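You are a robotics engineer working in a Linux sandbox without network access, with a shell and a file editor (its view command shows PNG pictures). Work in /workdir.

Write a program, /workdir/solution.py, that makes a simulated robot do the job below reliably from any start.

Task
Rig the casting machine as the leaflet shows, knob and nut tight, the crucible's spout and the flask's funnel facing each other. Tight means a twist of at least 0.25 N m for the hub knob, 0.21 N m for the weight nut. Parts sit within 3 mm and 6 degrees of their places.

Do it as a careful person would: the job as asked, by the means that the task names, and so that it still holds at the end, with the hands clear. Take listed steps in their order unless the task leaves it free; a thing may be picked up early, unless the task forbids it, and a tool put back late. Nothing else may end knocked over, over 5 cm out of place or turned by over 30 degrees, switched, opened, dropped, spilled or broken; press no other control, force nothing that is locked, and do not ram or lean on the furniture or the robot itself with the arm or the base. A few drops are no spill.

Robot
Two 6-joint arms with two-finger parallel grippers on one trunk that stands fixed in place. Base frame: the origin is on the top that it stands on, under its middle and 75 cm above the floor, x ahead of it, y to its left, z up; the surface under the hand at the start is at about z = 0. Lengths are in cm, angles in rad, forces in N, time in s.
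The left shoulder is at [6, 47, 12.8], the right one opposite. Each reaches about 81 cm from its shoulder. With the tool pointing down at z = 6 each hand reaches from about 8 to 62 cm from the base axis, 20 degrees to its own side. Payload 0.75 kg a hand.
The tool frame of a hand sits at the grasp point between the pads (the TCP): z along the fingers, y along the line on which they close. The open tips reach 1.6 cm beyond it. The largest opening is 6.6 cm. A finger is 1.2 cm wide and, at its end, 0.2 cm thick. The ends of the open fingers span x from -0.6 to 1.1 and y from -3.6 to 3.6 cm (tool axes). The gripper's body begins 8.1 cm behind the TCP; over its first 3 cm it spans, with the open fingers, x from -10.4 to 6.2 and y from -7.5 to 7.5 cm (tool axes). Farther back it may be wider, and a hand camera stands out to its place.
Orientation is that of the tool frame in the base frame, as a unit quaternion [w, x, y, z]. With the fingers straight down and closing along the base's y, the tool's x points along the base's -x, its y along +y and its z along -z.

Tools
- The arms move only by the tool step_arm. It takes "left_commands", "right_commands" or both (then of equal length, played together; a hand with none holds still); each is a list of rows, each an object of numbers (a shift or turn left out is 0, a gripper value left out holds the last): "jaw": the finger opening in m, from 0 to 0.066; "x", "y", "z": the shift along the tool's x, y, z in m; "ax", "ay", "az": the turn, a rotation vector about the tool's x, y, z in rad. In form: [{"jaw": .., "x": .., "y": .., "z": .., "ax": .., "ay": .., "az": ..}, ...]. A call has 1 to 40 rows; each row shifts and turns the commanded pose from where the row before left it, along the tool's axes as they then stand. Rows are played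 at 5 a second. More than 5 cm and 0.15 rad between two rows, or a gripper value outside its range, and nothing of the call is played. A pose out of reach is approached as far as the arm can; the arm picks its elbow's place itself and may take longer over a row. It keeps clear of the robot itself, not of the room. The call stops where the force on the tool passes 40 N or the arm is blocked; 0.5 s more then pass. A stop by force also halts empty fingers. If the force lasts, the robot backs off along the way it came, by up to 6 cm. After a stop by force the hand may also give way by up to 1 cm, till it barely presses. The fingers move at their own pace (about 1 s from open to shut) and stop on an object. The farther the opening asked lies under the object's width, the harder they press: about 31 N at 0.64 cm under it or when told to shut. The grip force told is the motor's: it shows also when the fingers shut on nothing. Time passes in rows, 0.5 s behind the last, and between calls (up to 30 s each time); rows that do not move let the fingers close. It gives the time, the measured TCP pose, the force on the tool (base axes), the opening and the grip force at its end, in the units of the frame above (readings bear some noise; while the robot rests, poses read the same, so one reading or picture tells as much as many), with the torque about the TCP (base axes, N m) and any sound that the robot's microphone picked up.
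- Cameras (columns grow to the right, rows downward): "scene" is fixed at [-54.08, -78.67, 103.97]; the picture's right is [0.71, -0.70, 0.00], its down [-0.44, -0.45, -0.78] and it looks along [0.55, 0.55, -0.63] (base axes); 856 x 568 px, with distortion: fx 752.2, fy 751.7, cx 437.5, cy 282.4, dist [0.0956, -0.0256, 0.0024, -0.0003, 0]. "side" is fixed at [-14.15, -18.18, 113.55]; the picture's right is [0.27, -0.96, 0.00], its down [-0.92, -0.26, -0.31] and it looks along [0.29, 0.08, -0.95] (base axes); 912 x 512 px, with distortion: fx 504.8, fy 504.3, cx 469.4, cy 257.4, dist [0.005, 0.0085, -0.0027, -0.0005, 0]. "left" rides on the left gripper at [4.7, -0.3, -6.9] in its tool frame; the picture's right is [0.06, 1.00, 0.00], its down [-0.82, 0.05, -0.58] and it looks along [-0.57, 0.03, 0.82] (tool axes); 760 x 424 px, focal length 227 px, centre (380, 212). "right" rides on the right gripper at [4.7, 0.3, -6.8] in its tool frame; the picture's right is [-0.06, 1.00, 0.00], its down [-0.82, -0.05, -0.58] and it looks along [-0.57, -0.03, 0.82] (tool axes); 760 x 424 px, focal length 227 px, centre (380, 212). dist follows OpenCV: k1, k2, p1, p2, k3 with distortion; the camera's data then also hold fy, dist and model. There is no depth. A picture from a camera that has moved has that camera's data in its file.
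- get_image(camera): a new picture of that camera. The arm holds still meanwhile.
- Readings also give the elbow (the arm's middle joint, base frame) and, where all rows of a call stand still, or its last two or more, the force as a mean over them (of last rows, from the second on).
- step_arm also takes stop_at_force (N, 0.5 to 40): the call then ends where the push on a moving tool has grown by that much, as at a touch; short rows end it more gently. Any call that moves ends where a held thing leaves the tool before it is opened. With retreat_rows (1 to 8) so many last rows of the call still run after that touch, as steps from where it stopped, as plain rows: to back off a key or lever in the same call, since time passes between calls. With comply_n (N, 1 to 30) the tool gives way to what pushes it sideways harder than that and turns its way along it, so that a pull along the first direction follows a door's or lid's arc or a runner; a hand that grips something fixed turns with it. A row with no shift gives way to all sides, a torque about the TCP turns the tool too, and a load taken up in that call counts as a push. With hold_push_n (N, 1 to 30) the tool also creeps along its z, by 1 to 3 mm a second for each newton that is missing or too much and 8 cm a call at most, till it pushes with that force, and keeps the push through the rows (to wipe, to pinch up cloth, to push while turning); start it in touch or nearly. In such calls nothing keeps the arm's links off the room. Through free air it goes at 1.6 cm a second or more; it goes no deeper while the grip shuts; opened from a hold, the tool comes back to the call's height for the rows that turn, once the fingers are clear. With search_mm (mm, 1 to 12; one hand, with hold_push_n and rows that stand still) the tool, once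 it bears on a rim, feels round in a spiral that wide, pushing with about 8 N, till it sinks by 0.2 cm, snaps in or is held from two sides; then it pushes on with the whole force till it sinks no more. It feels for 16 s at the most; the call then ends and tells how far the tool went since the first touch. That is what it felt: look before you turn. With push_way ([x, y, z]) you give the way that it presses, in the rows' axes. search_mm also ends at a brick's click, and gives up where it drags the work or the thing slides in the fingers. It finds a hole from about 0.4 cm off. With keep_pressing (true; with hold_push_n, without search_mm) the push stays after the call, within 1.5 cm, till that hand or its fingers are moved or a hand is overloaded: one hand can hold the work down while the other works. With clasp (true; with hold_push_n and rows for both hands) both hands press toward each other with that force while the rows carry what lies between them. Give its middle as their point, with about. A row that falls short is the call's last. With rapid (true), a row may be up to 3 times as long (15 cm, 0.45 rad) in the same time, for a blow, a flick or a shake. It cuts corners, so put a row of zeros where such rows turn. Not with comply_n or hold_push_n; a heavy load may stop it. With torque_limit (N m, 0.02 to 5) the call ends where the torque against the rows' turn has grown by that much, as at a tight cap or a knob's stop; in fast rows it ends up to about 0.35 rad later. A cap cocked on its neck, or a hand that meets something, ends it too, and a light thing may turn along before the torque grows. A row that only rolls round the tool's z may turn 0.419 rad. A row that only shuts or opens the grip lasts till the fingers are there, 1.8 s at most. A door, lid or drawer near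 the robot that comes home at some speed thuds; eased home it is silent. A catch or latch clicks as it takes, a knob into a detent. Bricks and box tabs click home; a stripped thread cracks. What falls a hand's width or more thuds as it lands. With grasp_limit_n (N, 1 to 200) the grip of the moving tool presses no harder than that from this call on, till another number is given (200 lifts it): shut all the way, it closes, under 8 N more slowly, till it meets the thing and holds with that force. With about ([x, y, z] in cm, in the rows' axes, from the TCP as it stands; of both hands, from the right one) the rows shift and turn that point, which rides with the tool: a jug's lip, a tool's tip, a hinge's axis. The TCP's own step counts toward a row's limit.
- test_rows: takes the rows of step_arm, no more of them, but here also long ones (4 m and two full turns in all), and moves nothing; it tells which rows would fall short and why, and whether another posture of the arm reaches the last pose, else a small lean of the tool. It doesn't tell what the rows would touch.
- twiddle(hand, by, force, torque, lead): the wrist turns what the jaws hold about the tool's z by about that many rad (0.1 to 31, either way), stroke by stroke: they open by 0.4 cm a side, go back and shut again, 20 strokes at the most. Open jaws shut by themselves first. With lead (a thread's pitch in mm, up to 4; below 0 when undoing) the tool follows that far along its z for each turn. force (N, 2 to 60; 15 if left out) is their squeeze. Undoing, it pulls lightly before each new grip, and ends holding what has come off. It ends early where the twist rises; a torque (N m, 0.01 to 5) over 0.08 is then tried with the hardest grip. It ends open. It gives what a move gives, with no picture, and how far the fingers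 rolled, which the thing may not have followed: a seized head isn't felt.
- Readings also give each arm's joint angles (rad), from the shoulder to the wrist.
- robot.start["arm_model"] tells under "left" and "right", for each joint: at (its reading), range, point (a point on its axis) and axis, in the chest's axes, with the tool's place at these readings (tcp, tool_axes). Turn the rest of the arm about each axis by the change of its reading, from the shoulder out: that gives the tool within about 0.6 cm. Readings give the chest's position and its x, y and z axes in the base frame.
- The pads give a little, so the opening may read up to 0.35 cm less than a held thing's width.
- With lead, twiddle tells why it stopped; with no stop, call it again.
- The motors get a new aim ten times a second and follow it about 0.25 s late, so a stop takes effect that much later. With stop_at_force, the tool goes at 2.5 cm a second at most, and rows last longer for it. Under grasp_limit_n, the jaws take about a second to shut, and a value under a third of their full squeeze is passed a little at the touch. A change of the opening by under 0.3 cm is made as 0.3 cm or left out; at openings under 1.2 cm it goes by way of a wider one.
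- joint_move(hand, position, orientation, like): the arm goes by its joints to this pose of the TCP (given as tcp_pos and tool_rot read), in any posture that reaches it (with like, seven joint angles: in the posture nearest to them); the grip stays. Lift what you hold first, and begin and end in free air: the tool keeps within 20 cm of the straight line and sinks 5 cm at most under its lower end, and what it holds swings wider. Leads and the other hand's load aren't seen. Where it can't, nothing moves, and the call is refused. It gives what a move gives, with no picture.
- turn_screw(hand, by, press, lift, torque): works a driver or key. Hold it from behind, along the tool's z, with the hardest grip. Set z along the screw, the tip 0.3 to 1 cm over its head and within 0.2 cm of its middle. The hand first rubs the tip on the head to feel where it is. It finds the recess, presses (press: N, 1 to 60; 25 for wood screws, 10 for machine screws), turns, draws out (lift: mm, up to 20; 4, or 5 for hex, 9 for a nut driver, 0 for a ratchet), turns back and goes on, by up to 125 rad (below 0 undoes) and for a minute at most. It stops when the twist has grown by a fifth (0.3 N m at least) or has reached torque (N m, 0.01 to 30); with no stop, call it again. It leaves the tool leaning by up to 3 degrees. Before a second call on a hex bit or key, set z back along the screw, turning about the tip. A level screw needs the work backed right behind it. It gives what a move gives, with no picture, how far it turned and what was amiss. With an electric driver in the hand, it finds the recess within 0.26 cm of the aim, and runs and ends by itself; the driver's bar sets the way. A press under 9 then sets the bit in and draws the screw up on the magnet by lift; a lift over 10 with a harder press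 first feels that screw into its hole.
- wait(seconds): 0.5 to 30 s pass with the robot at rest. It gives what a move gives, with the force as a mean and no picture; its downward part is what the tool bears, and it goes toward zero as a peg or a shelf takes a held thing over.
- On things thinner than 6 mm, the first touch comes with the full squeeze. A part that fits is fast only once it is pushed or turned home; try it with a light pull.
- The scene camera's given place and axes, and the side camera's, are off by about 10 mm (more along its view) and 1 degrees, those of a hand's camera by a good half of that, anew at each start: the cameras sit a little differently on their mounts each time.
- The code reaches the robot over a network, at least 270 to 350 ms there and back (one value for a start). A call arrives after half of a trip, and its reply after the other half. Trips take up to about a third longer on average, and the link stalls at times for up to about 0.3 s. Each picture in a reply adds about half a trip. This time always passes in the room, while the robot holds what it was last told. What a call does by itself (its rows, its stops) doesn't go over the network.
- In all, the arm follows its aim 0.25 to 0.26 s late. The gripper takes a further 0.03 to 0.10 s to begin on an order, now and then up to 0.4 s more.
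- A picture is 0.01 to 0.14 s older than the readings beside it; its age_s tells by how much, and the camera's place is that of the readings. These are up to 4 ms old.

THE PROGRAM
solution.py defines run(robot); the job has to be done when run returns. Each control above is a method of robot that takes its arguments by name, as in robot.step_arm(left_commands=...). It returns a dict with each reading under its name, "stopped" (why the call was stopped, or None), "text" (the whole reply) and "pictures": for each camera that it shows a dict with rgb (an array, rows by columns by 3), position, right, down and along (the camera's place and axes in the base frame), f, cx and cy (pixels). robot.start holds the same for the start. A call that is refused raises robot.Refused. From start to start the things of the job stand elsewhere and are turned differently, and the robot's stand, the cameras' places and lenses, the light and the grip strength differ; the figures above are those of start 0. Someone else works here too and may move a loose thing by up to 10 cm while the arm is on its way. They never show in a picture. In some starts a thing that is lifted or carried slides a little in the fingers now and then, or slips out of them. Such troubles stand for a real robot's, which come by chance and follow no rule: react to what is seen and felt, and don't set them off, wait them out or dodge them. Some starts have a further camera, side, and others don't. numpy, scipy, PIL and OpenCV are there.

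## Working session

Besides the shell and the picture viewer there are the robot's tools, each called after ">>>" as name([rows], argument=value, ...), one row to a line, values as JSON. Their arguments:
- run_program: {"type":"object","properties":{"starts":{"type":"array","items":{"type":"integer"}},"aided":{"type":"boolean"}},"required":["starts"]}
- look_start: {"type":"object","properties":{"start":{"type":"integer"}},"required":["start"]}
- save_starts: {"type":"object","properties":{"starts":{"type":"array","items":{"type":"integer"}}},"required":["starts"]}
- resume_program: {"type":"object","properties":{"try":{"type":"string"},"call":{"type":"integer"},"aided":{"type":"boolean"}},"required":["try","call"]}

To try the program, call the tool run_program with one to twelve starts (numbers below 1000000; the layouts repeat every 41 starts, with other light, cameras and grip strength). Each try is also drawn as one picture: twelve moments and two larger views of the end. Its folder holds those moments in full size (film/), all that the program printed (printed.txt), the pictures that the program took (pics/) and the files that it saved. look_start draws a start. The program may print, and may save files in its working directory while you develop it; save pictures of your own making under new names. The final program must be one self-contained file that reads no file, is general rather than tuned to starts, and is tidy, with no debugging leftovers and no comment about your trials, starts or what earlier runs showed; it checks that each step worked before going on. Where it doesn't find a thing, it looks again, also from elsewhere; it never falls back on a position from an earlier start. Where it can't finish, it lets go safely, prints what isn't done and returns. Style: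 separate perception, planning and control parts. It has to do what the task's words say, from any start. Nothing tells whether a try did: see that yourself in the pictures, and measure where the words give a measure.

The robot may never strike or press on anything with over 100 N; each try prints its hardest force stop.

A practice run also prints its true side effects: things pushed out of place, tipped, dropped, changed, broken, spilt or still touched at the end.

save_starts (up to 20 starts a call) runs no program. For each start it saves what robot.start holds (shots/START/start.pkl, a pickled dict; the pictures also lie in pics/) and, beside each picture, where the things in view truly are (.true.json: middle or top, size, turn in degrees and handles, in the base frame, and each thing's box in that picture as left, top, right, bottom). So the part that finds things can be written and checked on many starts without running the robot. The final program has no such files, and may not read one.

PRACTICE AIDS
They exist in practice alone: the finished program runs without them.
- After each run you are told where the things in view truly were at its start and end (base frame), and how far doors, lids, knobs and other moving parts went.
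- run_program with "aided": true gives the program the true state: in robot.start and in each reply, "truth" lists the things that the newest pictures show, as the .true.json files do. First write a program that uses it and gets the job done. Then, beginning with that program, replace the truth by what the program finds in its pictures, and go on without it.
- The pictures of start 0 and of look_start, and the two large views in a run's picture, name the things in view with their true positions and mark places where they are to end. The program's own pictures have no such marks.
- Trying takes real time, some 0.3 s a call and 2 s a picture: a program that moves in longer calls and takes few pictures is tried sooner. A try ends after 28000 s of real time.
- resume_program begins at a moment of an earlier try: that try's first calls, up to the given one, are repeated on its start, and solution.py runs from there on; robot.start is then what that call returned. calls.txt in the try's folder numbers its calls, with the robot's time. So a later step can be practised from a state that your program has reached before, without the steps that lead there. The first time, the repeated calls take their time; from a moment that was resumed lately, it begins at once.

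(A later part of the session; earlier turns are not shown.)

```bash
cd /workdir && wc -l src/* && cat build.py
```

```text
   115 src/a_head.py
   143 src/b1_shape.py
    96 src/b2_kinematics.py
   209 src/c_models.py
   371 src/d_view.py
    36 src/e_scene.py
   322 src/f_find.py
    99 src/g_track.py
   483 src/l_plan.py
   157 src/p_arm.py
   300 src/q_hand.py
   242 src/r_job.py
  2573 total
import sys,glob,re,ast
src=''.join(open(f).read() for f in sorted(glob.glob('/workdir/src/*.py')))
open('/workdir/lib.py','w').write(src+'\nD=mmdeg=state=TRUTH=lambda *a: None\n')
if sys.argv[1:]==['--final']:
    src=''.join(l for l in src.splitlines(True) if not re.match(r'\s*D\(',l)).replace('def main(robot):','def run(robot):')
    tree=ast.parse(src)
    assert not re.search(r'\b(D|mmdeg|state|TRUTH)\(',src)
else:
    for f in sys.argv[1:]: src+='\n\n'+open(f).read()
open('/workdir/solution.py','w').write(src)
```

```bash
cd /workdir && cat src/r_job.py
```

```text
# ======================================================================================
# The job
# ======================================================================================

SURVEY = [(33, 22, 24, 0, 0), (35, 26, 23, 0, 0.45), (30, 10, 23, -90, 0.1), (30, 30, 24, -80, -0.1),
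          (25, 12, 24, -170, 0.0), (17, 20, 23, -175, 0.3), (31, 30, 24, 90, 0.0), (32, 46, 24, 85, 0.25)]
ANY_LEVEL = [1.0, 4.0, 6.5, 9.0, 11.5]
PATIENCE = 12


class Job:
    """Surveys the table, and then works through the leaflet's steps."""

    def __init__(self, robot):
        self.hands = [Hand(robot, side) for side in ("left", "right")]
        self.scene = Scene([hand.eye for hand in self.hands])
        self.planner, self.vantages = Planner(self.scene), collections.deque(maxlen=8)
        for hand in self.hands:
            hand.scene = self.scene

    def take(self, arm):
        """Gives one hand the room."""
        self.hands[1 - arm].park()
        return self.hands[arm]

    def scan(self, hand, shift):
        """Takes shots of one side of the table, and learns from them how the hand's camera sits and what the table looks like."""
        pictures = []
        for x, y, z, yaw, nod in SURVEY:
            with contextlib.suppress(Trouble):
                position = np.add([x, y, z], shift) * [1, hand.sign, 1]
                hand.travel(tool_pose(position, hand.sign * np.radians(yaw)) @ pose(rotation=turn(-nod * Y)), hand.OPEN)
            pictures.append((hand.picture(), hand.q))
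        hand.eye.find_mount([picture for picture, _ in pictures], hand.gap)
        shots = [Shot(picture, hand.eye, q, hand.OPEN) for picture, q in pictures]
        hand.eye.find_table_tint(shots)
        return shots

    def survey(self):
        scene, shots = self.scene, self.scene.survey
        for shift in ((0, 0, 0), (2, 5, -2)):
            shots[:] = [shot for arm in (0, 1) for shot in self.scan(self.take(arm), shift)]
            if scene.find_base(shots):
                break
        else:
            raise Trouble("the machine's base does not show")
        scene.find_top(shots)
        for attempt in range(3):
            if not scene.find_parts(shots, scene.missing(), SLIGHT, TOPPLED if attempt else []) and attempt:
                break
            scene.refine(shots)
        scene.find_clutter(scene.things)
        D("missing", [kind.name for kind in scene.missing()])
        for kind in scene.missing():
            self.attempt(self.search, kind)

    def views_of(self, point, count, thing=None, toward=None):
        """Takes shots of a point, or of a thing there, from several sides; those that were tried lately come last."""
        def vantage(tool):
            return np.r_[(tool @ hand.eye.mount)[:3, 3], point]

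        obstacles, bodies, taken = self.scene.obstacles(), self.scene.bodies([thing]), []
        options = [viewpoints(hand.eye, point, obstacles, bodies, toward) for hand in self.hands]
        arm = max((0, 1), key=lambda i: min(len(options[i]), 60) + 5 * (not self.hands[i].parked))
        hand = self.take(arm)
        for tool in sorted(options[arm], key=lambda tool: any(np.linalg.norm(vantage(tool) - old) < 3 for old in self.vantages)):
            if len(taken) < count and all(np.linalg.norm(vantage(tool) - other) > 7 for other in taken):
                taken.append(vantage(tool))
                self.vantages.append(vantage(tool))
                hand.travel(tool, hand.OPEN)
                yield hand.look()

    def search(self, kind, around=None):
        """Looks for a missing thing from nearby, until it is found and shows from other sides too."""
        scene, shots = self.scene, []
        place = self.planner.target(self.planner.pending(kind)[0])
        hunches = [(apply(place, kind.core) + 1.2 * Z, heading(place[:3, 0]))]
        for point in self.planner.search_points(kind, around):
            shots = shots[-9:] + list(self.views_of(point + 4 * Z * (kind is BAR), 3))
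            near, within = best_views(shots, point, 5), np.linalg.norm(Plan.SPOTS - point[:2], axis=2) < 25
            for levels in ((), ANY_LEVEL) if near else ():
                found = scene.find_parts(near, [kind], SLIGHT + [np.pi], TOPPLED + [2.0, 2.5], within, levels,
                                         hunches if levels and within[Plan.cells(place[:3, 3])] else ())
                found = list(filter(self.verify, found))
                D("search", kind.name, point, [(thing.pose[:3, 3], "%.2f" % tilt(thing.pose), TRUTH(thing)) for thing in found])
                if found:
                    return scene.find_clutter(found)

    def verify(self, thing):
        """Whether a thing shows from most sides where it is believed to be; it is forgotten if not."""
        votes = [fit_loose(self.scene, thing, shot, 0.8) for shot in self.views_of(thing.core, 3, thing)]
        shown = 2 * sum(votes) > len(votes)
        if not shown:
            self.scene.things.remove(thing)
        return shown

    def tell_ends(self, flask):
        """Finds a flask's funnel, if its ends can be seen where it lies; tells whether it is still there."""
        for shot in self.views_of(flask.core, 4, flask, flask.pose[:3, 0]):
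            if not fit_loose(self.scene, flask, shot, 0.8):
                return False
            find_funnel(self.scene, flask, shot)
            if flask.ends_known:
                break
        return True

    def lose(self, thing):
        D("lost", thing.kind.name)
        self.scene.things.remove(thing)
        self.search(thing.kind, thing.core)

    def confirm(self, step, thing, shots=()):
        """Whether a thing shows at a step's place, in one of the shots or else in new ones; if it shows nowhere, it is sought."""
        scene, shown = self.scene, False
        toward = thing.pose[:3, 0] if thing.kind is FLASK and step not in scene.mounted else None
        for shot in itertools.chain(shots if toward is None else (), self.views_of(thing.core, 3, thing, toward)):
            if fit_machine(scene, shot, shaky=True) and fit_mounted(scene, thing, [shot], self.planner.place_for(step, thing)):
                shown = True
                if toward is not None:
                    find_funnel(scene, thing, shot)
                D("placed", step.kind.name, mmdeg(self.planner.offset(step, thing.pose)), TRUTH(thing))
                if thing.ends_known and self.planner.seated(step, thing.pose):
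                    return True
        scene.mounted.pop(step, None)
        if not shown:
            self.lose(thing)
        return False

    def inspect(self):
        """Makes sure that the uppermost parts are still at their places, unless a thread holds them."""
        for step in self.planner.uppermost():
            if not step.twist:
                self.confirm(step, self.scene.mounted[step])

    def set_down(self, hand, spot):
        """Has a hand stand its load on the table; one that is left leaning is sought where it comes to rest."""
        thing = hand.load
        self.planner.relays[thing.kind] += 1
        self.planner.shunned.append(spot[:3, 3])
        hand.set_down(spot)
        self.planner.shunned.pop()
        if tilt(spot) > 0.1:
            self.lose(thing)

    def carry_out(self, move, step):
        hand, thing = self.take(move.arm), move.thing
        guided = move.spot is None and self.planner.guided(step, thing.pose)
        if not hand.pick(thing, move.way, 0 if guided else self.planner.rise(thing)):
            self.lose(thing)
        elif move.spot is not None:
            self.set_down(hand, move.spot)
        else:
            hand.mount(step, functools.partial(self.planner.target, step, move.angle))
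            if self.confirm(step, thing, [hand.look()]):
                self.scene.mounted[step] = thing

    def advance(self, step):
        """Does the next thing on the way to a step."""
        scene = self.scene
        if not scene.loose(step.kind):
            return self.search(step.kind)
        for thing in scene.loose(step.kind):
            if not (thing.ends_known or self.tell_ends(thing)):
                return self.lose(thing)
            if not step.twist and self.planner.seated(step, thing.pose) and self.confirm(step, thing):
                scene.mounted[step] = thing
                return
        move = self.planner.choose(step)
        D("=====", step.kind.name, ":", move.thing.kind.name, "cost %.1f" % move.cost, move.choice, move.angle, None if move.spot is None else move.spot[:3, 3], move.thing.pose[:3, 3], "tilt %.2f" % tilt(move.thing.pose))
        if move.cost > 70:
            if self.verify(move.thing):
                raise Trouble("the %s cannot be reached" % move.thing.kind.name)
            return
        try:
            self.carry_out(move, step)
        except Trouble:
            self.planner.note_setback(move)
            raise

    def recover(self):
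        """Gets the hands free and clear after a trouble: a load is set down, and one that fell is sought."""
        for arm, hand in enumerate(self.hands):
            thing = hand.load
            if thing:
                hand.relax()
                thing.pose = hand.tool @ hand.hold
                if not hand.aloft:
                    hand.let_go()
                elif hand.gap > 0.5:
                    hand.lift(self.planner.rise(thing) - 2)
                    self.set_down(hand, self.planner.resting_place(arm, thing, hand.hold))
                else:
                    hand.let_go()
                    self.lose(thing)
                    self.inspect()
            elif not hand.parked:
                hand.withdraw(4)

    def attempt(self, action, *arguments):
        """Does something, and recovers from the troubles that it meets."""
        for _ in range(4):
            try:
                return action(*arguments)
            except Trouble as trouble:
                print("Trouble:", trouble)
                D("TROUBLE", trouble, [state(hand) for hand in self.hands])
                action, arguments = self.recover, ()

    def work(self):
        self.survey()
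        tries = collections.Counter()
        while self.planner.pending():
            step = self.planner.pending()[0]
            tries[step] += 1
            if tries[step] > PATIENCE:
                break
            self.attempt(self.advance, step)
            for hand in self.hands:
                if hand.load:
                    hand.abandon()
            if not self.planner.pending():
                self.attempt(self.inspect)

    def finish(self):
        """Lets go of what is still held, and takes the hands out of the way."""
        for hand in self.hands:
            if hand.load:
                hand.abandon()
            self.attempt(hand.park)
        pending = self.planner.pending()
        print("Not mounted: " + ", ".join(step.kind.name for step in pending) if pending else "The machine is rigged.")


def main(robot):
    job = Job(robot)
    try:
        job.work()
    except Trouble as trouble:
        print("Trouble:", trouble)
    job.finish()
```

```bash
cd /workdir && cat src/q_hand.py src/p_arm.py
```

```text
class Hand(Arm):
    """What one arm does with the parts.

    load is the thing that it holds, hold that thing's pose in the tool's frame, and aloft tells that nothing else bears it.
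    """

    SWEEP = 2.65

    def __init__(self, robot, side):
        super().__init__(robot, side)
        self.scene, self.load, self.hold, self.hold_known, self.aloft = None, None, None, False, False
        self.sign, self.parked = (1 if side == "left" else -1), False

    def look(self):
        """Takes a shot, and finds in it how the load lies in the fingers."""
        shot = Shot(self.picture(), self.eye, self.q, round(self.gap, 1))
        if self.load:
            self.check_grip()
            holds = [self.hold] if self.hold_known else [self.hold, GRIPS[self.load.kind].squared(self.hold)]
            fit = fit_held(self.scene, self.load, shot, holds, self.hold_known)
            if fit.support < 0.35:
                raise Trouble("the %s does not show in the fingers" % self.load.kind.name)
            self.hold, self.hold_known, self.load.pose = fit.pose, True, shot.tool @ fit.pose
            shot.blockers.append((self.load.shape, inverse(self.eye.mount) @ self.hold))
        self.scene.watch(shot)
        return shot

    def check_grip(self):
        if not -0.9 < self.gap - GRIPS[self.load.kind].width < 0.55:
            raise Trouble("the fingers do not hold the %s squarely" % self.load.kind.name)

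    def grip(self, squeeze=200):
        if self.send([], 0.0, 2, grasp_limit_n=squeeze):
            raise Trouble("the %s fingers were held up" % self.side)

    def open(self, gap):
        self.send([], gap, 2)

    def travel(self, goal, gap=None):
        """Goes to a pose by a way that keeps clear of everything known."""
        load = (self.load.shape, self.hold) if self.load else None
        poses = route(self.kin, self.tool, goal, self.scene.obstacles([self.load]), max(self.gap, gap or 0), load)
        if poses is None:
            raise Trouble("the %s arm has no free way" % self.side)
        self.parked = False
        self.follow(self.joints_along(poses), gap)

    def park(self):
        if not self.parked:
            self.travel(tool_pose([28, 45 * self.sign, 30], 0), self.OPEN)
            self.parked = True

    def withdraw(self, by):
        self.retreat(-self.tool[:3, 2], by, 1.2)

    def pick(self, thing, way, rise):
        """Looks at a thing twice on the way down to it, takes it and lifts it; tells whether it was there."""
        grip = GRIPS[thing.kind]

        def grasp(back=0.0):
            return backed(thing.pose @ grip.poses[way], back)

        self.travel(pulled_in(self.kin, grasp(grip.standoff + 5), grasp(grip.standoff)), grip.opening)
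        if not fit_loose(self.scene, thing, self.look(), 0.8):
            return False
        self.approach(grasp(grip.standoff), grasp(grip.standoff + 1))
        if not fit_loose(self.scene, thing, self.look(), 0.3):
            return False
        free = self.force
        self.approach(grasp(), grasp(grip.standoff))
        D("at grasp", mmdeg(difference(self.tool, grasp())), state(self))
        if (inverse(self.tool) @ grasp())[2, 3] > 0.55 or np.linalg.norm(self.force - free) > 13:
            raise Trouble("the fingers do not get down to the %s" % thing.kind.name)
        self.load, self.hold, self.hold_known = thing, inverse(self.tool) @ thing.pose, False
        self.hold[1, 3] -= apply(self.hold, grip.at)[1]
        self.grip(grip.squeeze)
        D("closed", state(self))
        self.check_grip()
        if rise:
            self.lift(rise)
        self.look()
        return True

    def lift(self, by):
        self.aloft = True
        self.retreat(Z, by, 0.7)

    def carry(self, where):
        """The tool's pose that has the load at where."""
        return where @ inverse(self.hold)

    def press(self, start, farthest, force=3.5):
        """Goes down from a pose, in short stages, until it meets a force."""
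        free = self.force[2]
        for stage in np.array_split(np.arange(0.1, farthest + 0.1, 0.1), max(1, round(farthest / 0.35))):
            self.follow(self.joints_along([lifted(start, -gone) for gone in stage]), rest=3, touching=True)
            behind = stage[-1] - start[2, 3] + self.tool[2, 3]
            D("  press %.2f behind %.2f" % (stage[-1], behind), mmdeg(difference(self.tool, start)), state(self))
            if behind > 0.9 or behind > 0.15 and self.force[2] - free > force:
                return

    def steer(self, goal, force, guided=False):
        """Lowers the load to a point by the shoulder, in steps so small that no joint trembles; tells whether it met a force.

        Unless something guides the load, the wrist keeps it over that point.
        """
        free, slack = self.force[2], (self.tool @ self.hold)[2, 3] - goal[2] + 0.8
        for count in range(60):
            tool, jacobian = self.kin.forward(self.q)
            lever = tool[:3, :3] @ self.hold[:3, 3]
            miss = (goal - tool[:3, 3] - lever) * [not guided, not guided, 1]
            D("  steer", np.round(10 * miss, 1), state(self))
            if miss[2] > -0.02 or self.force[2] - free > force or slack < 0:
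                break
            if miss[2] < -0.55:
                self.trim()
            down = 0.1 * (np.linalg.norm(miss[:2]) < 0.04 + 0.001 * count or miss[2] > -0.3)
            change, slack = np.zeros(6), slack - down
            change[[1, 3, 4]] = np.linalg.solve((carried(lever) @ jacobian)[:3, [1, 3, 4]],
                                                np.r_[np.clip(0.6 * miss[:2], -0.08, 0.08), -down])
            self.push([self.aim + change / 2, self.aim + change])
        return miss[2] <= -0.02

    def let_go(self):
        grip, self.load.pose, self.load, self.aloft = GRIPS[self.load.kind], self.tool @ self.hold, None, False
        self.relax()
        self.open(max(grip.opening, self.gap + 0.8))
        self.withdraw(grip.standoff + 1.5)

    def abandon(self):
        """Lowers the load onto whatever is under it, and lets go."""
        with contextlib.suppress(Trouble):
            self.press(self.tool, self.tool[2, 3])
        with contextlib.suppress(Trouble):
            self.let_go()

    def set_down(self, where):
        """Stands the load on the table."""
        self.travel(self.carry(lifted(where, 2.0)))
        with contextlib.suppress(Trouble):
            self.look()
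        self.approach(self.carry(lifted(where, 0.8)), self.carry(lifted(where, 1.6)))
        self.press(self.tool, self.tool[2, 3] - self.carry(where)[2, 3] + 0.7, force=3.0)
        self.let_go()

    def sight(self, shaky=False):
        """Takes a shot and finds the machine in it."""
        shot = self.look()
        if not fit_machine(self.scene, shot, shaky):
            raise Trouble("the machine does not show")
        return shot

    def enter(self, step, target):
        """Brings the load over its place by eye, and lowers it until it is guided; target() gives that place."""
        def over(height):
            return lifted(target(), step.entry + height)

        for height in (1.2, 0.65, 0.65, 0.65):
            goal = self.carry(over(height))
            self.approach(goal, self.kin.forward(self.dipped(self.kin.solve(goal, self.q), -0.7))[0])
            self.sight()
            miss = difference(over(0.6), self.load.pose) * [1, 1, 1, 1, 1, step.period > 0]
            D("hover", mmdeg(miss), state(self))
            if np.all(abs(miss) < [0.25, 0.25, 0.35, 0.015, 0.015, 0.015]):
                break
        if self.steer(over(-0.4)[:3, 3], 2.5):
            D("touched", mmdeg(difference(self.tool @ self.hold, over(0))), state(self))
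            self.shake()
            self.steer(over(-0.4)[:3, 3], 1.5, guided=True)
        self.sight()
        D("entered", mmdeg(difference(self.load.pose, over(0))), state(self))
        return self.load.pose[2, 3] < over(-0.15)[2, 3] and angle_between(self.load.pose[:3, 2], target()[:3, 2]) < 0.1

    def wobble(self, place, lean, way):
        """Rocks the load round its axis while bearing down on it ever more, until it sinks."""
        free, depth = self.force[2], 0.0
        for phases in np.split(np.arange(1, 97) * np.pi / 12, 12):
            depths = depth + np.linspace(0, 0.08, 9)[1:] * (self.force[2] - free < 4.5)
            poses = [self.carry(nudged(place, np.r_[0, 0, -down, lean * min(phase, 1) * np.array([np.cos(phase), way * np.sin(phase)]), 0]))
                     for phase, down in zip(phases, depths)]
            self.follow(self.joints_along(poses), rest=1, touching=True)
            depth = depths[-1]
            D("  wobble %.2f" % depth, mmdeg(difference(self.tool @ self.hold, place)), state(self))
            if place[2, 3] - (self.tool @ self.hold)[2, 3] > 0.25:
                return

    def seat(self, step, target):
        """Slides the load down to its place, rocking it where it sticks; a threaded one goes as far as its thread."""
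        def upright():
            place = target() @ pose(rotation=turn(-step.nose * Y))
            return pose([*place[:2, 3], self.load.pose[2, 3]], place[:3, :3])

        if np.linalg.norm(difference(self.load.pose, upright())[3:]) > 0.05:
            self.move(self.carry(upright()), touching=True)
        for attempt in range(5):
            if attempt:
                self.wobble(upright(), step.rock * (0.9 + 0.1 * attempt), (-1) ** attempt)
                self.sight()
            self.press(self.carry(upright()), self.load.pose[2, 3] - target()[2, 3] + 0.7)
            self.sight()
            D("lowered", mmdeg(difference(self.load.pose, target())), state(self))
            height, lean = self.load.pose[2, 3] - target()[2, 3], angle_between(self.load.pose[:3, 2], target()[:3, 2])
            if height < step.entry - 0.25 if step.twist else height < 0.25 and lean < step.skew:
                return
        raise Trouble("the %s sticks on its way down" % step.kind.name)

    def centre(self, play, target):
        """Moves the load within the play that it has at its place, by eye, until it is in the middle."""
        def off(where):
            return difference(inverse(target()) @ where, np.eye(4)) @ play / (play @ play)

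        for _ in range(3):
            miss = off(self.load.pose)
            D("centre %.2f" % miss, mmdeg(difference(self.load.pose, target())), state(self))
            if abs(miss) < 0.1:
                return
            self.relax()
            start = self.tool @ self.hold
            for lead in np.arange(0.1, abs(miss) + 0.8, 0.1):
                where = target() @ nudged(inverse(target()) @ start, -np.sign(miss) * lead * play)
                self.follow(self.joints_along([self.carry(where)]), rest=3, touching=True)
                D("  lead %.1f %.2f" % (lead, off(self.tool @ self.hold) - off(start)), state(self))
                if np.sign(miss) * (off(start) - off(self.tool @ self.hold)) > abs(miss) - 0.07:
                    break
            self.sight()

    def mount(self, step, target):
        """Brings the load to its place, or on down if it has entered already, and lets go of it there."""
        if self.aloft:
            over = self.carry(lifted(target() @ pose(-step.short * X), step.entry + 2.0))
            self.travel(pulled_in(self.kin, lifted(over, 1.0), over))
        self.sight()
        for _ in range(5):
            if not self.aloft or self.enter(step, target):
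                break
            self.lift(target()[2, 3] + step.entry + 1.5 - self.load.pose[2, 3])
            self.sight()
        else:
            raise Trouble("the %s does not go onto its place" % step.kind.name)
        self.aloft = False
        self.seat(step, target)
        if step.play is not None:
            self.centre(step.play, target)
        if step.twist:
            self.screw(step, target)
        self.let_go()

    def rolling(self, axis, angle, pace, sink=0.0):
        """The postures in which the tool turns clockwise about a body's z axis, pace a row, and sinks along it."""
        shares = np.linspace(0, 1, int(abs(angle) / pace) + 2)[1:]
        return self.joints_along([axis @ pose(-s * sink * Z, turn(-s * angle * Z)) @ inverse(axis) @ self.tool for s in shares])

    def regrip(self, step, target, roll):
        """Lets go of a threaded part, rolls the wrist back to an angle, and takes the part anew by eye."""
        part, grip, self.load = self.load, GRIPS[step.kind], None

        def grasp():
            place = lifted(target(), max(part.pose[2, 3] - target()[2, 3], 0.0)) @ grip.poses[0, 0]
            return target() @ pose(rotation=turn(heading(self.tool[:3, 0]) * Z - heading(place[:3, 0]) * Z)) @ inverse(target()) @ place

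        self.open(grip.opening + 0.3)
        self.move(backed(grasp(), 0.3), step=0.5, rest=3)
        self.follow(self.rolling(target(), self.roll - roll, 0.12))
        shot = self.sight(shaky=True)
        if not fit_mounted(self.scene, part, [shot], lifted(target(), part.pose[2, 3] - target()[2, 3])):
            raise Trouble("the %s does not show on its thread" % step.kind.name)
        self.approach(grasp(), backed(grasp(), 0.6))
        D("regrip height %.2f" % (part.pose[2, 3] - target()[2, 3]), mmdeg(difference(self.tool, grasp())))
        self.load, self.hold = part, inverse(self.tool) @ part.pose
        self.grip()
        self.check_grip()

    def twist(self, target, angle, pace, torque):
        """Turns a threaded part on by an angle; tells whether its torque grew by so much on the way."""
        postures = self.rolling(target(), angle, pace, THREAD * angle)
        stop = self.send(list(self.aims_for(postures)), rest=0, torque_limit=torque)
        D("twist", state(self), stop, mmdeg(difference(self.tool, self.kin.forward(postures[-1])[0])))
        if stop and "torque" not in stop:
            raise Trouble("the %s arm was held up (%s)" % (self.side, stop))
        return bool(stop)

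    def screw(self, step, target):
        """Runs a threaded part down its thread stroke by stroke, and tightens it."""
        for _ in range(20):
            roll = self.roll
            met = self.twist(target, roll + self.SWEEP, 0.12, 0.12)
            self.load.pose = lifted(self.load.pose, -THREAD * (roll - self.roll))
            seated = met and self.load.pose[2, 3] - target()[2, 3] < 0.2
            self.regrip(step, target, np.clip(self.roll + 0.5, -1, 2.0) if seated else self.SWEEP)
            if seated:
                break
        else:
            raise Trouble("the %s does not run down its thread" % step.kind.name)
        for margin in (0.1, 0.1, 0.07, 0.05, 0.03, 0.03):
            if self.twist(target, 0.6, 0.03, step.twist + margin):
                return
            self.regrip(step, target, np.clip(self.roll + 0.5, -1, 2.0))
        raise Trouble("the %s does not get tight" % step.kind.name)


# ======================================================================================
# Control
# ======================================================================================

class Trouble(Exception):
    """Something did not go as planned."""


class Arm:
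    """Moves one arm, making up for the sag and the friction of its soft joints.

    Each joint trails its motor's aim by an amount that depends on the way it last moved, so
    the aim is led by that amount.
    """

    OPEN, PLAY, RUN_UP = 6.6, 0.001, 0.007

    def __init__(self, robot, side):
        self.robot, self.side = robot, side
        self.model = Kinematics(robot.start, side)
        self.read(robot.start)
        self.ways = np.zeros(6)
        self.aim = self.q + self.lead(self.q)
        picture = robot.start["pictures"][side]
        axes = Rotation.from_matrix(np.column_stack([picture[key] for key in ("right", "down", "along")])).as_matrix()
        self.eye = Eye(self.model, inverse(self.model.forward(self.q)[0]) @ pose(picture["position"], axes))

    @property
    def kin(self):
        return self.eye.kin

    @property
    def tool(self):
        return self.kin.forward(self.q)[0]

    @property
    def roll(self):
        """How far the wrist is rolled; it falls as the tool turns clockwise."""
        return self.model.wrist_angles(self.model.forward(self.q)[0])[1]

    def picture(self):
        return self.robot.get_image(camera=self.side)["pictures"][self.side]

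    def read(self, reply):
        """Notes the readings; the joints read coarsely, so the tool's position serves to refine them."""
        self.reply = reply
        q = np.array(reply[self.side + "_joint angles"])[Kinematics.JOINTS]
        tool, slopes = self.model.forward(q)
        slopes, rest = slopes[:3], reply[self.side + "_tcp_pos"] - tool[:3, 3]
        self.q = q + slopes.T @ np.linalg.solve(slopes @ slopes.T + 80 * np.eye(3), rest)
        self.gap = reply[self.side + "_finger_gap"]
        self.force = np.array(reply.get(self.side + "_mean force", reply[self.side + "_contact_force"]))

    def lead(self, q, ways=None):
        """How far each motor's aim leads its joint, if that last turned a way (1 or -1)."""
        load = np.clip(q[1] + 0.15, -0.3, 0.6)
        sag = np.array([0, -13 - 11 * load, -7, 0, -3, 0])
        return 1e-3 * (sag + (self.ways if ways is None else ways) * np.array([4.5, 7 + 8 * load, 7, 2.2, 2.0, 6.0]))

    def joints_along(self, poses):
        if self.kin.leeway(np.array(poses)).min() < min(0, self.kin.leeway(self.tool)) - 0.5:
            raise Trouble("the %s arm does not reach that far" % self.side)
        return list(itertools.accumulate(poses, lambda q, t: self.kin.solve(t, q), initial=self.q))[1:]

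    def aims_for(self, postures):
        """The aims that lead the joints through the postures; notes the way that each joint last turns in them."""
        mark = self.aim - self.lead(self.q)
        for q in postures:
            self.ways = np.where((abs(q - mark) > self.PLAY) & ((q - mark) * self.ways <= 0), np.sign(q - mark), self.ways)
            mark = np.where((q - mark) * self.ways > 0, q, mark)
            yield q + self.lead(q)

    @staticmethod
    def rows(step):
        """A step in the tool's frame as rows that are short enough."""
        shift, rotvec = step[:3, 3], rotvec_of(step)
        count = int(max(np.linalg.norm(shift) / 4.8, np.linalg.norm(rotvec) / 0.148)) + 1
        return [dict(zip(("x", "y", "z", "ax", "ay", "az"),
                         map(float, np.r_[turn(-rotvec * i / count) @ shift / 100, rotvec] / count)))
                for i in range(count)]

    def send(self, aims, gap=None, rest=4, **options):
        """Gives the motors their aims one after the other; tells why that ended early, if it did."""
        aims = [self.aim, *aims]
        poses = [self.model.forward(aim)[0] for aim in aims]
        rows = [row for a, b in zip(poses, poses[1:]) for row in self.rows(inverse(a) @ b)] or [{}]
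        if gap is not None:
            rows[0]["jaw"] = float(min(gap, self.OPEN)) / 100
        rows = [row or {"x": 0.0} for row in rows + [{}] * rest]
        for first in range(0, len(rows), 40):
            try:
                self.read(self.robot.step_arm(**{self.side + "_commands": rows[first:first + 40]}, **options))
            except self.robot.Refused as refusal:
                return str(refusal)
            if self.reply["stopped"] or "out of reach" in self.reply["text"]:
                self.aim, self.ways = self.q, np.zeros(6)
                return self.reply["stopped"] or "out of reach"
        self.aim = aims[-1]
        return ""

    def follow(self, postures, gap=None, rest=4, touching=False):
        """Leads the joints through the postures; if they end in free air, that tells where the motors aim."""
        stop = self.send(list(self.aims_for(postures)), gap, rest)
        if stop:
            raise Trouble("the %s arm was held up (%s)" % (self.side, stop))
        if not touching:
            self.aim = self.q + self.lead(self.q)

    def trim(self):
        """In free air, no aim lies farther from its joint than friction explains."""
        self.aim = np.clip(self.aim, *(self.q + self.lead(self.q, way) for way in (-1.4, 1.4)))

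    def relax(self):
        """Aims the motors at where the joints are, so that the tool pushes no more."""
        self.ways = np.zeros(6)
        self.send([self.q + self.lead(self.q)], rest=2)

    def move(self, goal, step=3.0, **options):
        """Moves the tool along a straight line, at step cm a row."""
        self.follow(self.joints_along(self.kin.path(self.tool, goal, step, 0.105)), **options)

    def retreat(self, way, by, step):
        """Moves the tool a way by a distance, or as far as the arm's reach allows."""
        for distance in np.arange(by, 0, -0.5):
            goal = shifted(self.tool, distance * way)
            if self.kin.leeway(goal) > min(0, self.kin.leeway(self.tool)):
                return self.move(goal, step)

    def approach(self, goal, start, **options):
        """Comes to goal slowly by way of start, so that each joint arrives from the same side every time."""
        first = self.joints_along(self.kin.path(self.tool, start, 1.5, 0.105))
        last = self.kin.solve(goal, first[-1])
        swept = last - first[-1]
        ways = np.where(swept < -self.PLAY / 2, -1, 1)
        extra = ways * shortfall(ways * swept, self.RUN_UP)
        count = int(np.linalg.norm(goal[:3, 3] - start[:3, 3]) / 0.8) + 3
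        shares = 1 - np.linspace(1, 0, count + 1) ** 1.5
        line = self.joints_along([nudged(start, s * difference(goal, start)) for s in shares])
        self.follow(first[:-1] + [line[0] - extra] + [q - (1 - s) * extra for q, s in zip(line, shares)], **options)

    def push(self, aims, rest=2):
        """Sends aims as they are."""
        stop = self.send(aims, rest=rest)
        if stop:
            raise Trouble("the %s arm was held up (%s)" % (self.side, stop))

    def shake(self):
        """Swings the tool a little to and fro in several directions, by the wrist alone."""
        roll, nod = 0.012 * np.eye(6)[3] / np.sin(self.kin.wrist_angles(self.tool)[0]), 0.012 * np.eye(6)[4]
        self.push([self.aim + share * way for way in (nod, roll, 0.7 * (nod + roll), 0.7 * (nod - roll))
                   for share in (0.5, 1, 0.5, 0, -0.5, -1, -0.5, 0)])

    def dipped(self, q, depth):
        """The posture in which the shoulder alone has lowered the tool by depth."""
        return q - np.eye(6)[1] * depth / self.kin.forward(q)[1][2, 1]
```

```bash
cd /workdir && cat x_dev.py | head -80; grep -n -B3 "placed hub\|placed weight nut\|placed nut\|placed knob" runs/037_start84/log.txt | cut -c1-260; ls runs/037_start84; cat sm.sh
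```

```text
import pickle, time, os, traceback, sys
np.set_printoptions(precision=2,suppress=True,linewidth=170)
class EndOfRecord(BaseException): pass
def records(folder):
    with open(folder+'/record.pkl','rb') as f:
        while True:
            try: yield pickle.load(f)
            except EOFError: return
class Refused(Exception): pass
class Proxy:
    """records the replies; can replay the first calls of an earlier record"""
    def __init__(self,robot,folder=None,upto=10**9,record=True):
        self.robot=robot; self.n=0; self.upto=upto if folder else 0; self.truth={}; self.last=None
        self.Refused=robot.Refused if robot else Refused
        self.old=records(folder) if folder else None
        self.start=next(self.old) if folder else dict(robot.start)
        self.f=open('record.pkl','wb') if record else None
        self.save(self.start); self.note(self.start)
    def save(self,x):
        if self.f: pickle.dump(x,self.f); self.f.flush()
    def note(self,r):
        self.last=r
        if r.get('truth'): self.truth=r['truth']
    def __getattr__(self,name):
        def call(**kw):
            self.n+=1
            if self.n<=self.upto:
                try: oname,okw,r=next(self.old)
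                except StopIteration: raise EndOfRecord()
                if oname!=name: print('REPLAY MISMATCH',self.n,oname,name); raise EndOfRecord()
            else:
                if self.robot is None: raise EndOfRecord()
                try: r=dict(getattr(self.robot,name)(**kw))
                except self.robot.Refused as e: r=dict(refused=str(e))
            self.save((name,kw,r))
            if 'refused' in r: raise self.Refused(r['refused'])
            self.note(r); return r
        return call
PROXY=None; LOGF=sys.stdout
def D(*a):
    if PROXY.n>=PROXY.upto or PROXY.robot is None: print('[%d]'%PROXY.n,*a,flush=True,file=LOGF)
def mmdeg(d): return np.round(d*[10,10,10,57.3,57.3,57.3],1)
def run(robot):
    global PROXY,LOGF
    LOGF=open('log.txt','w')
    cfg=open('/workdir/resume.txt').read().split() if os.path.exists('/workdir/resume.txt') and 'arm_model' not in robot.start or robot.start['clock']>0.5 else []
    PROXY=Proxy(robot,'/workdir/runs/'+cfg[0],int(cfg[1])) if cfg else Proxy(robot)
    t0=time.process_time()
    try: main(PROXY)
    except Exception: traceback.print_exc(file=LOGF); print(traceback.format_exc()[-200:])
    import resource
    print('calls',PROXY.n,'cpu %.0f'%(time.process_time()-t0),'MB',resource.getrusage(0).ru_maxrss//1024)

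def state(A): return 'gap %.2f/%.0f F %s Tz %.2f j5 %.2f'%(A.gap,A.reply[A.side+'_finger_force'],np.round(A.force,1),A.reply[A.side+'_ft_torque'][2],A.q[5])
def TRUTH(thing):
    c=[t for t in PROXY.truth if thing.kind.name.split()[-1] == t['name'].split()[-1].replace('counter','')]
    if not c: return ''
    t=min(c,key=lambda t:np.linalg.norm(thing.middle-t['centre'])); return 'truth',t['centre'],t['yaw'],t['tilt']
247-[284] twist gap 3.56/31 F [ 0.  -1.  -1.5] Tz 0.01 j5 -1.36 stopped in row 14 (left hand): the torque grew by the amount asked; the commanded pose is now the measured one [ 0.6 -0.8  0.   0.   0.  13.7]
248-[288]   machine 0.78 [(328, 0.7), (240, 0.77)] [ 0.1 -0.2  0.2 -0.  -0.1  0.1] [ 0.2  0.   0.1  0.2  0.2 -0.2]
249-[288]   mounted hub knob cov 1.00 [('0.65', 300, array([ 0. , -0.1,  0.5, -0.2, -0.3, -0. ])), ('0.65', 301, array([-0. , -0.1,  0.5, -0.1, -0.2,  0. ])), ('0.66', 300, array([ 0.1, -0.1,  0.7, -0.3, -0.5, -0. ])), ('0.65', 300, array([ 0. , -0.1,  0.5, -0
250:[288] placed hub knob [ 0.  -0.1  0.5 -0.2 -0.3  0. ] ('truth', [32.5, 11.5, 9.3], -18.0, 0)
--
524-[576] twist gap 2.87/33 F [-0.9  0.5  1. ] Tz -0.10 j5 1.40 stopped in row 3 (left hand): the torque grew by the amount asked; the commanded pose is now the measured one [-1.   2.2  0.1 -0.1  0.1 31. ]
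525-[580]   machine 0.85 [(152, 0.72), (120, 0.68)] [ 0.4  0.1  0.   0.1 -0.1  0.1] [-0.  0.  0.  0.  0. -0.]
526-[580]   mounted weight nut cov 0.95 [('0.70', 149, array([-0.3, -0.5,  1.7,  1. , -1. ,  0. ])), ('0.68', 149, array([-0.4,  0.4,  0.7,  3.6, -0.1,  0. ])), ('0.70', 151, array([-0.4, -0.6,  2.1,  0.9, -1. ,  0. ])), ('0.70', 152, array([-0.7, -0.8,  2.7, 
527:[580] placed weight nut [-0.3 -0.5  1.7  1.  -1.   0. ] ('truth', [32.4, 23.0, 12.4], 33.0, 0)
calls.txt
film
film.png
log.txt
pics
printed.txt
record.pkl
solution.py
#!/bin/bash
# short summary of a run's logs
for d in /workdir/runs/$1_start*; do echo "== $(basename $d): $(grep -c ===== $d/log.txt) moves, $(grep -c 'search ' $d/log.txt) searches, $(grep -c entered $d/log.txt) entries, $(grep -c ' lowered' $d/log.txt) lowerings"; grep -E "TROUBLE|lost|missing \['|Error" $d/log.txt | sed "s/\['gap.*//; s/(stopped in row.*hand): /(/; s/; the commanded.*//" | tr '\n' '|' | cut -c1-600; echo; done
```

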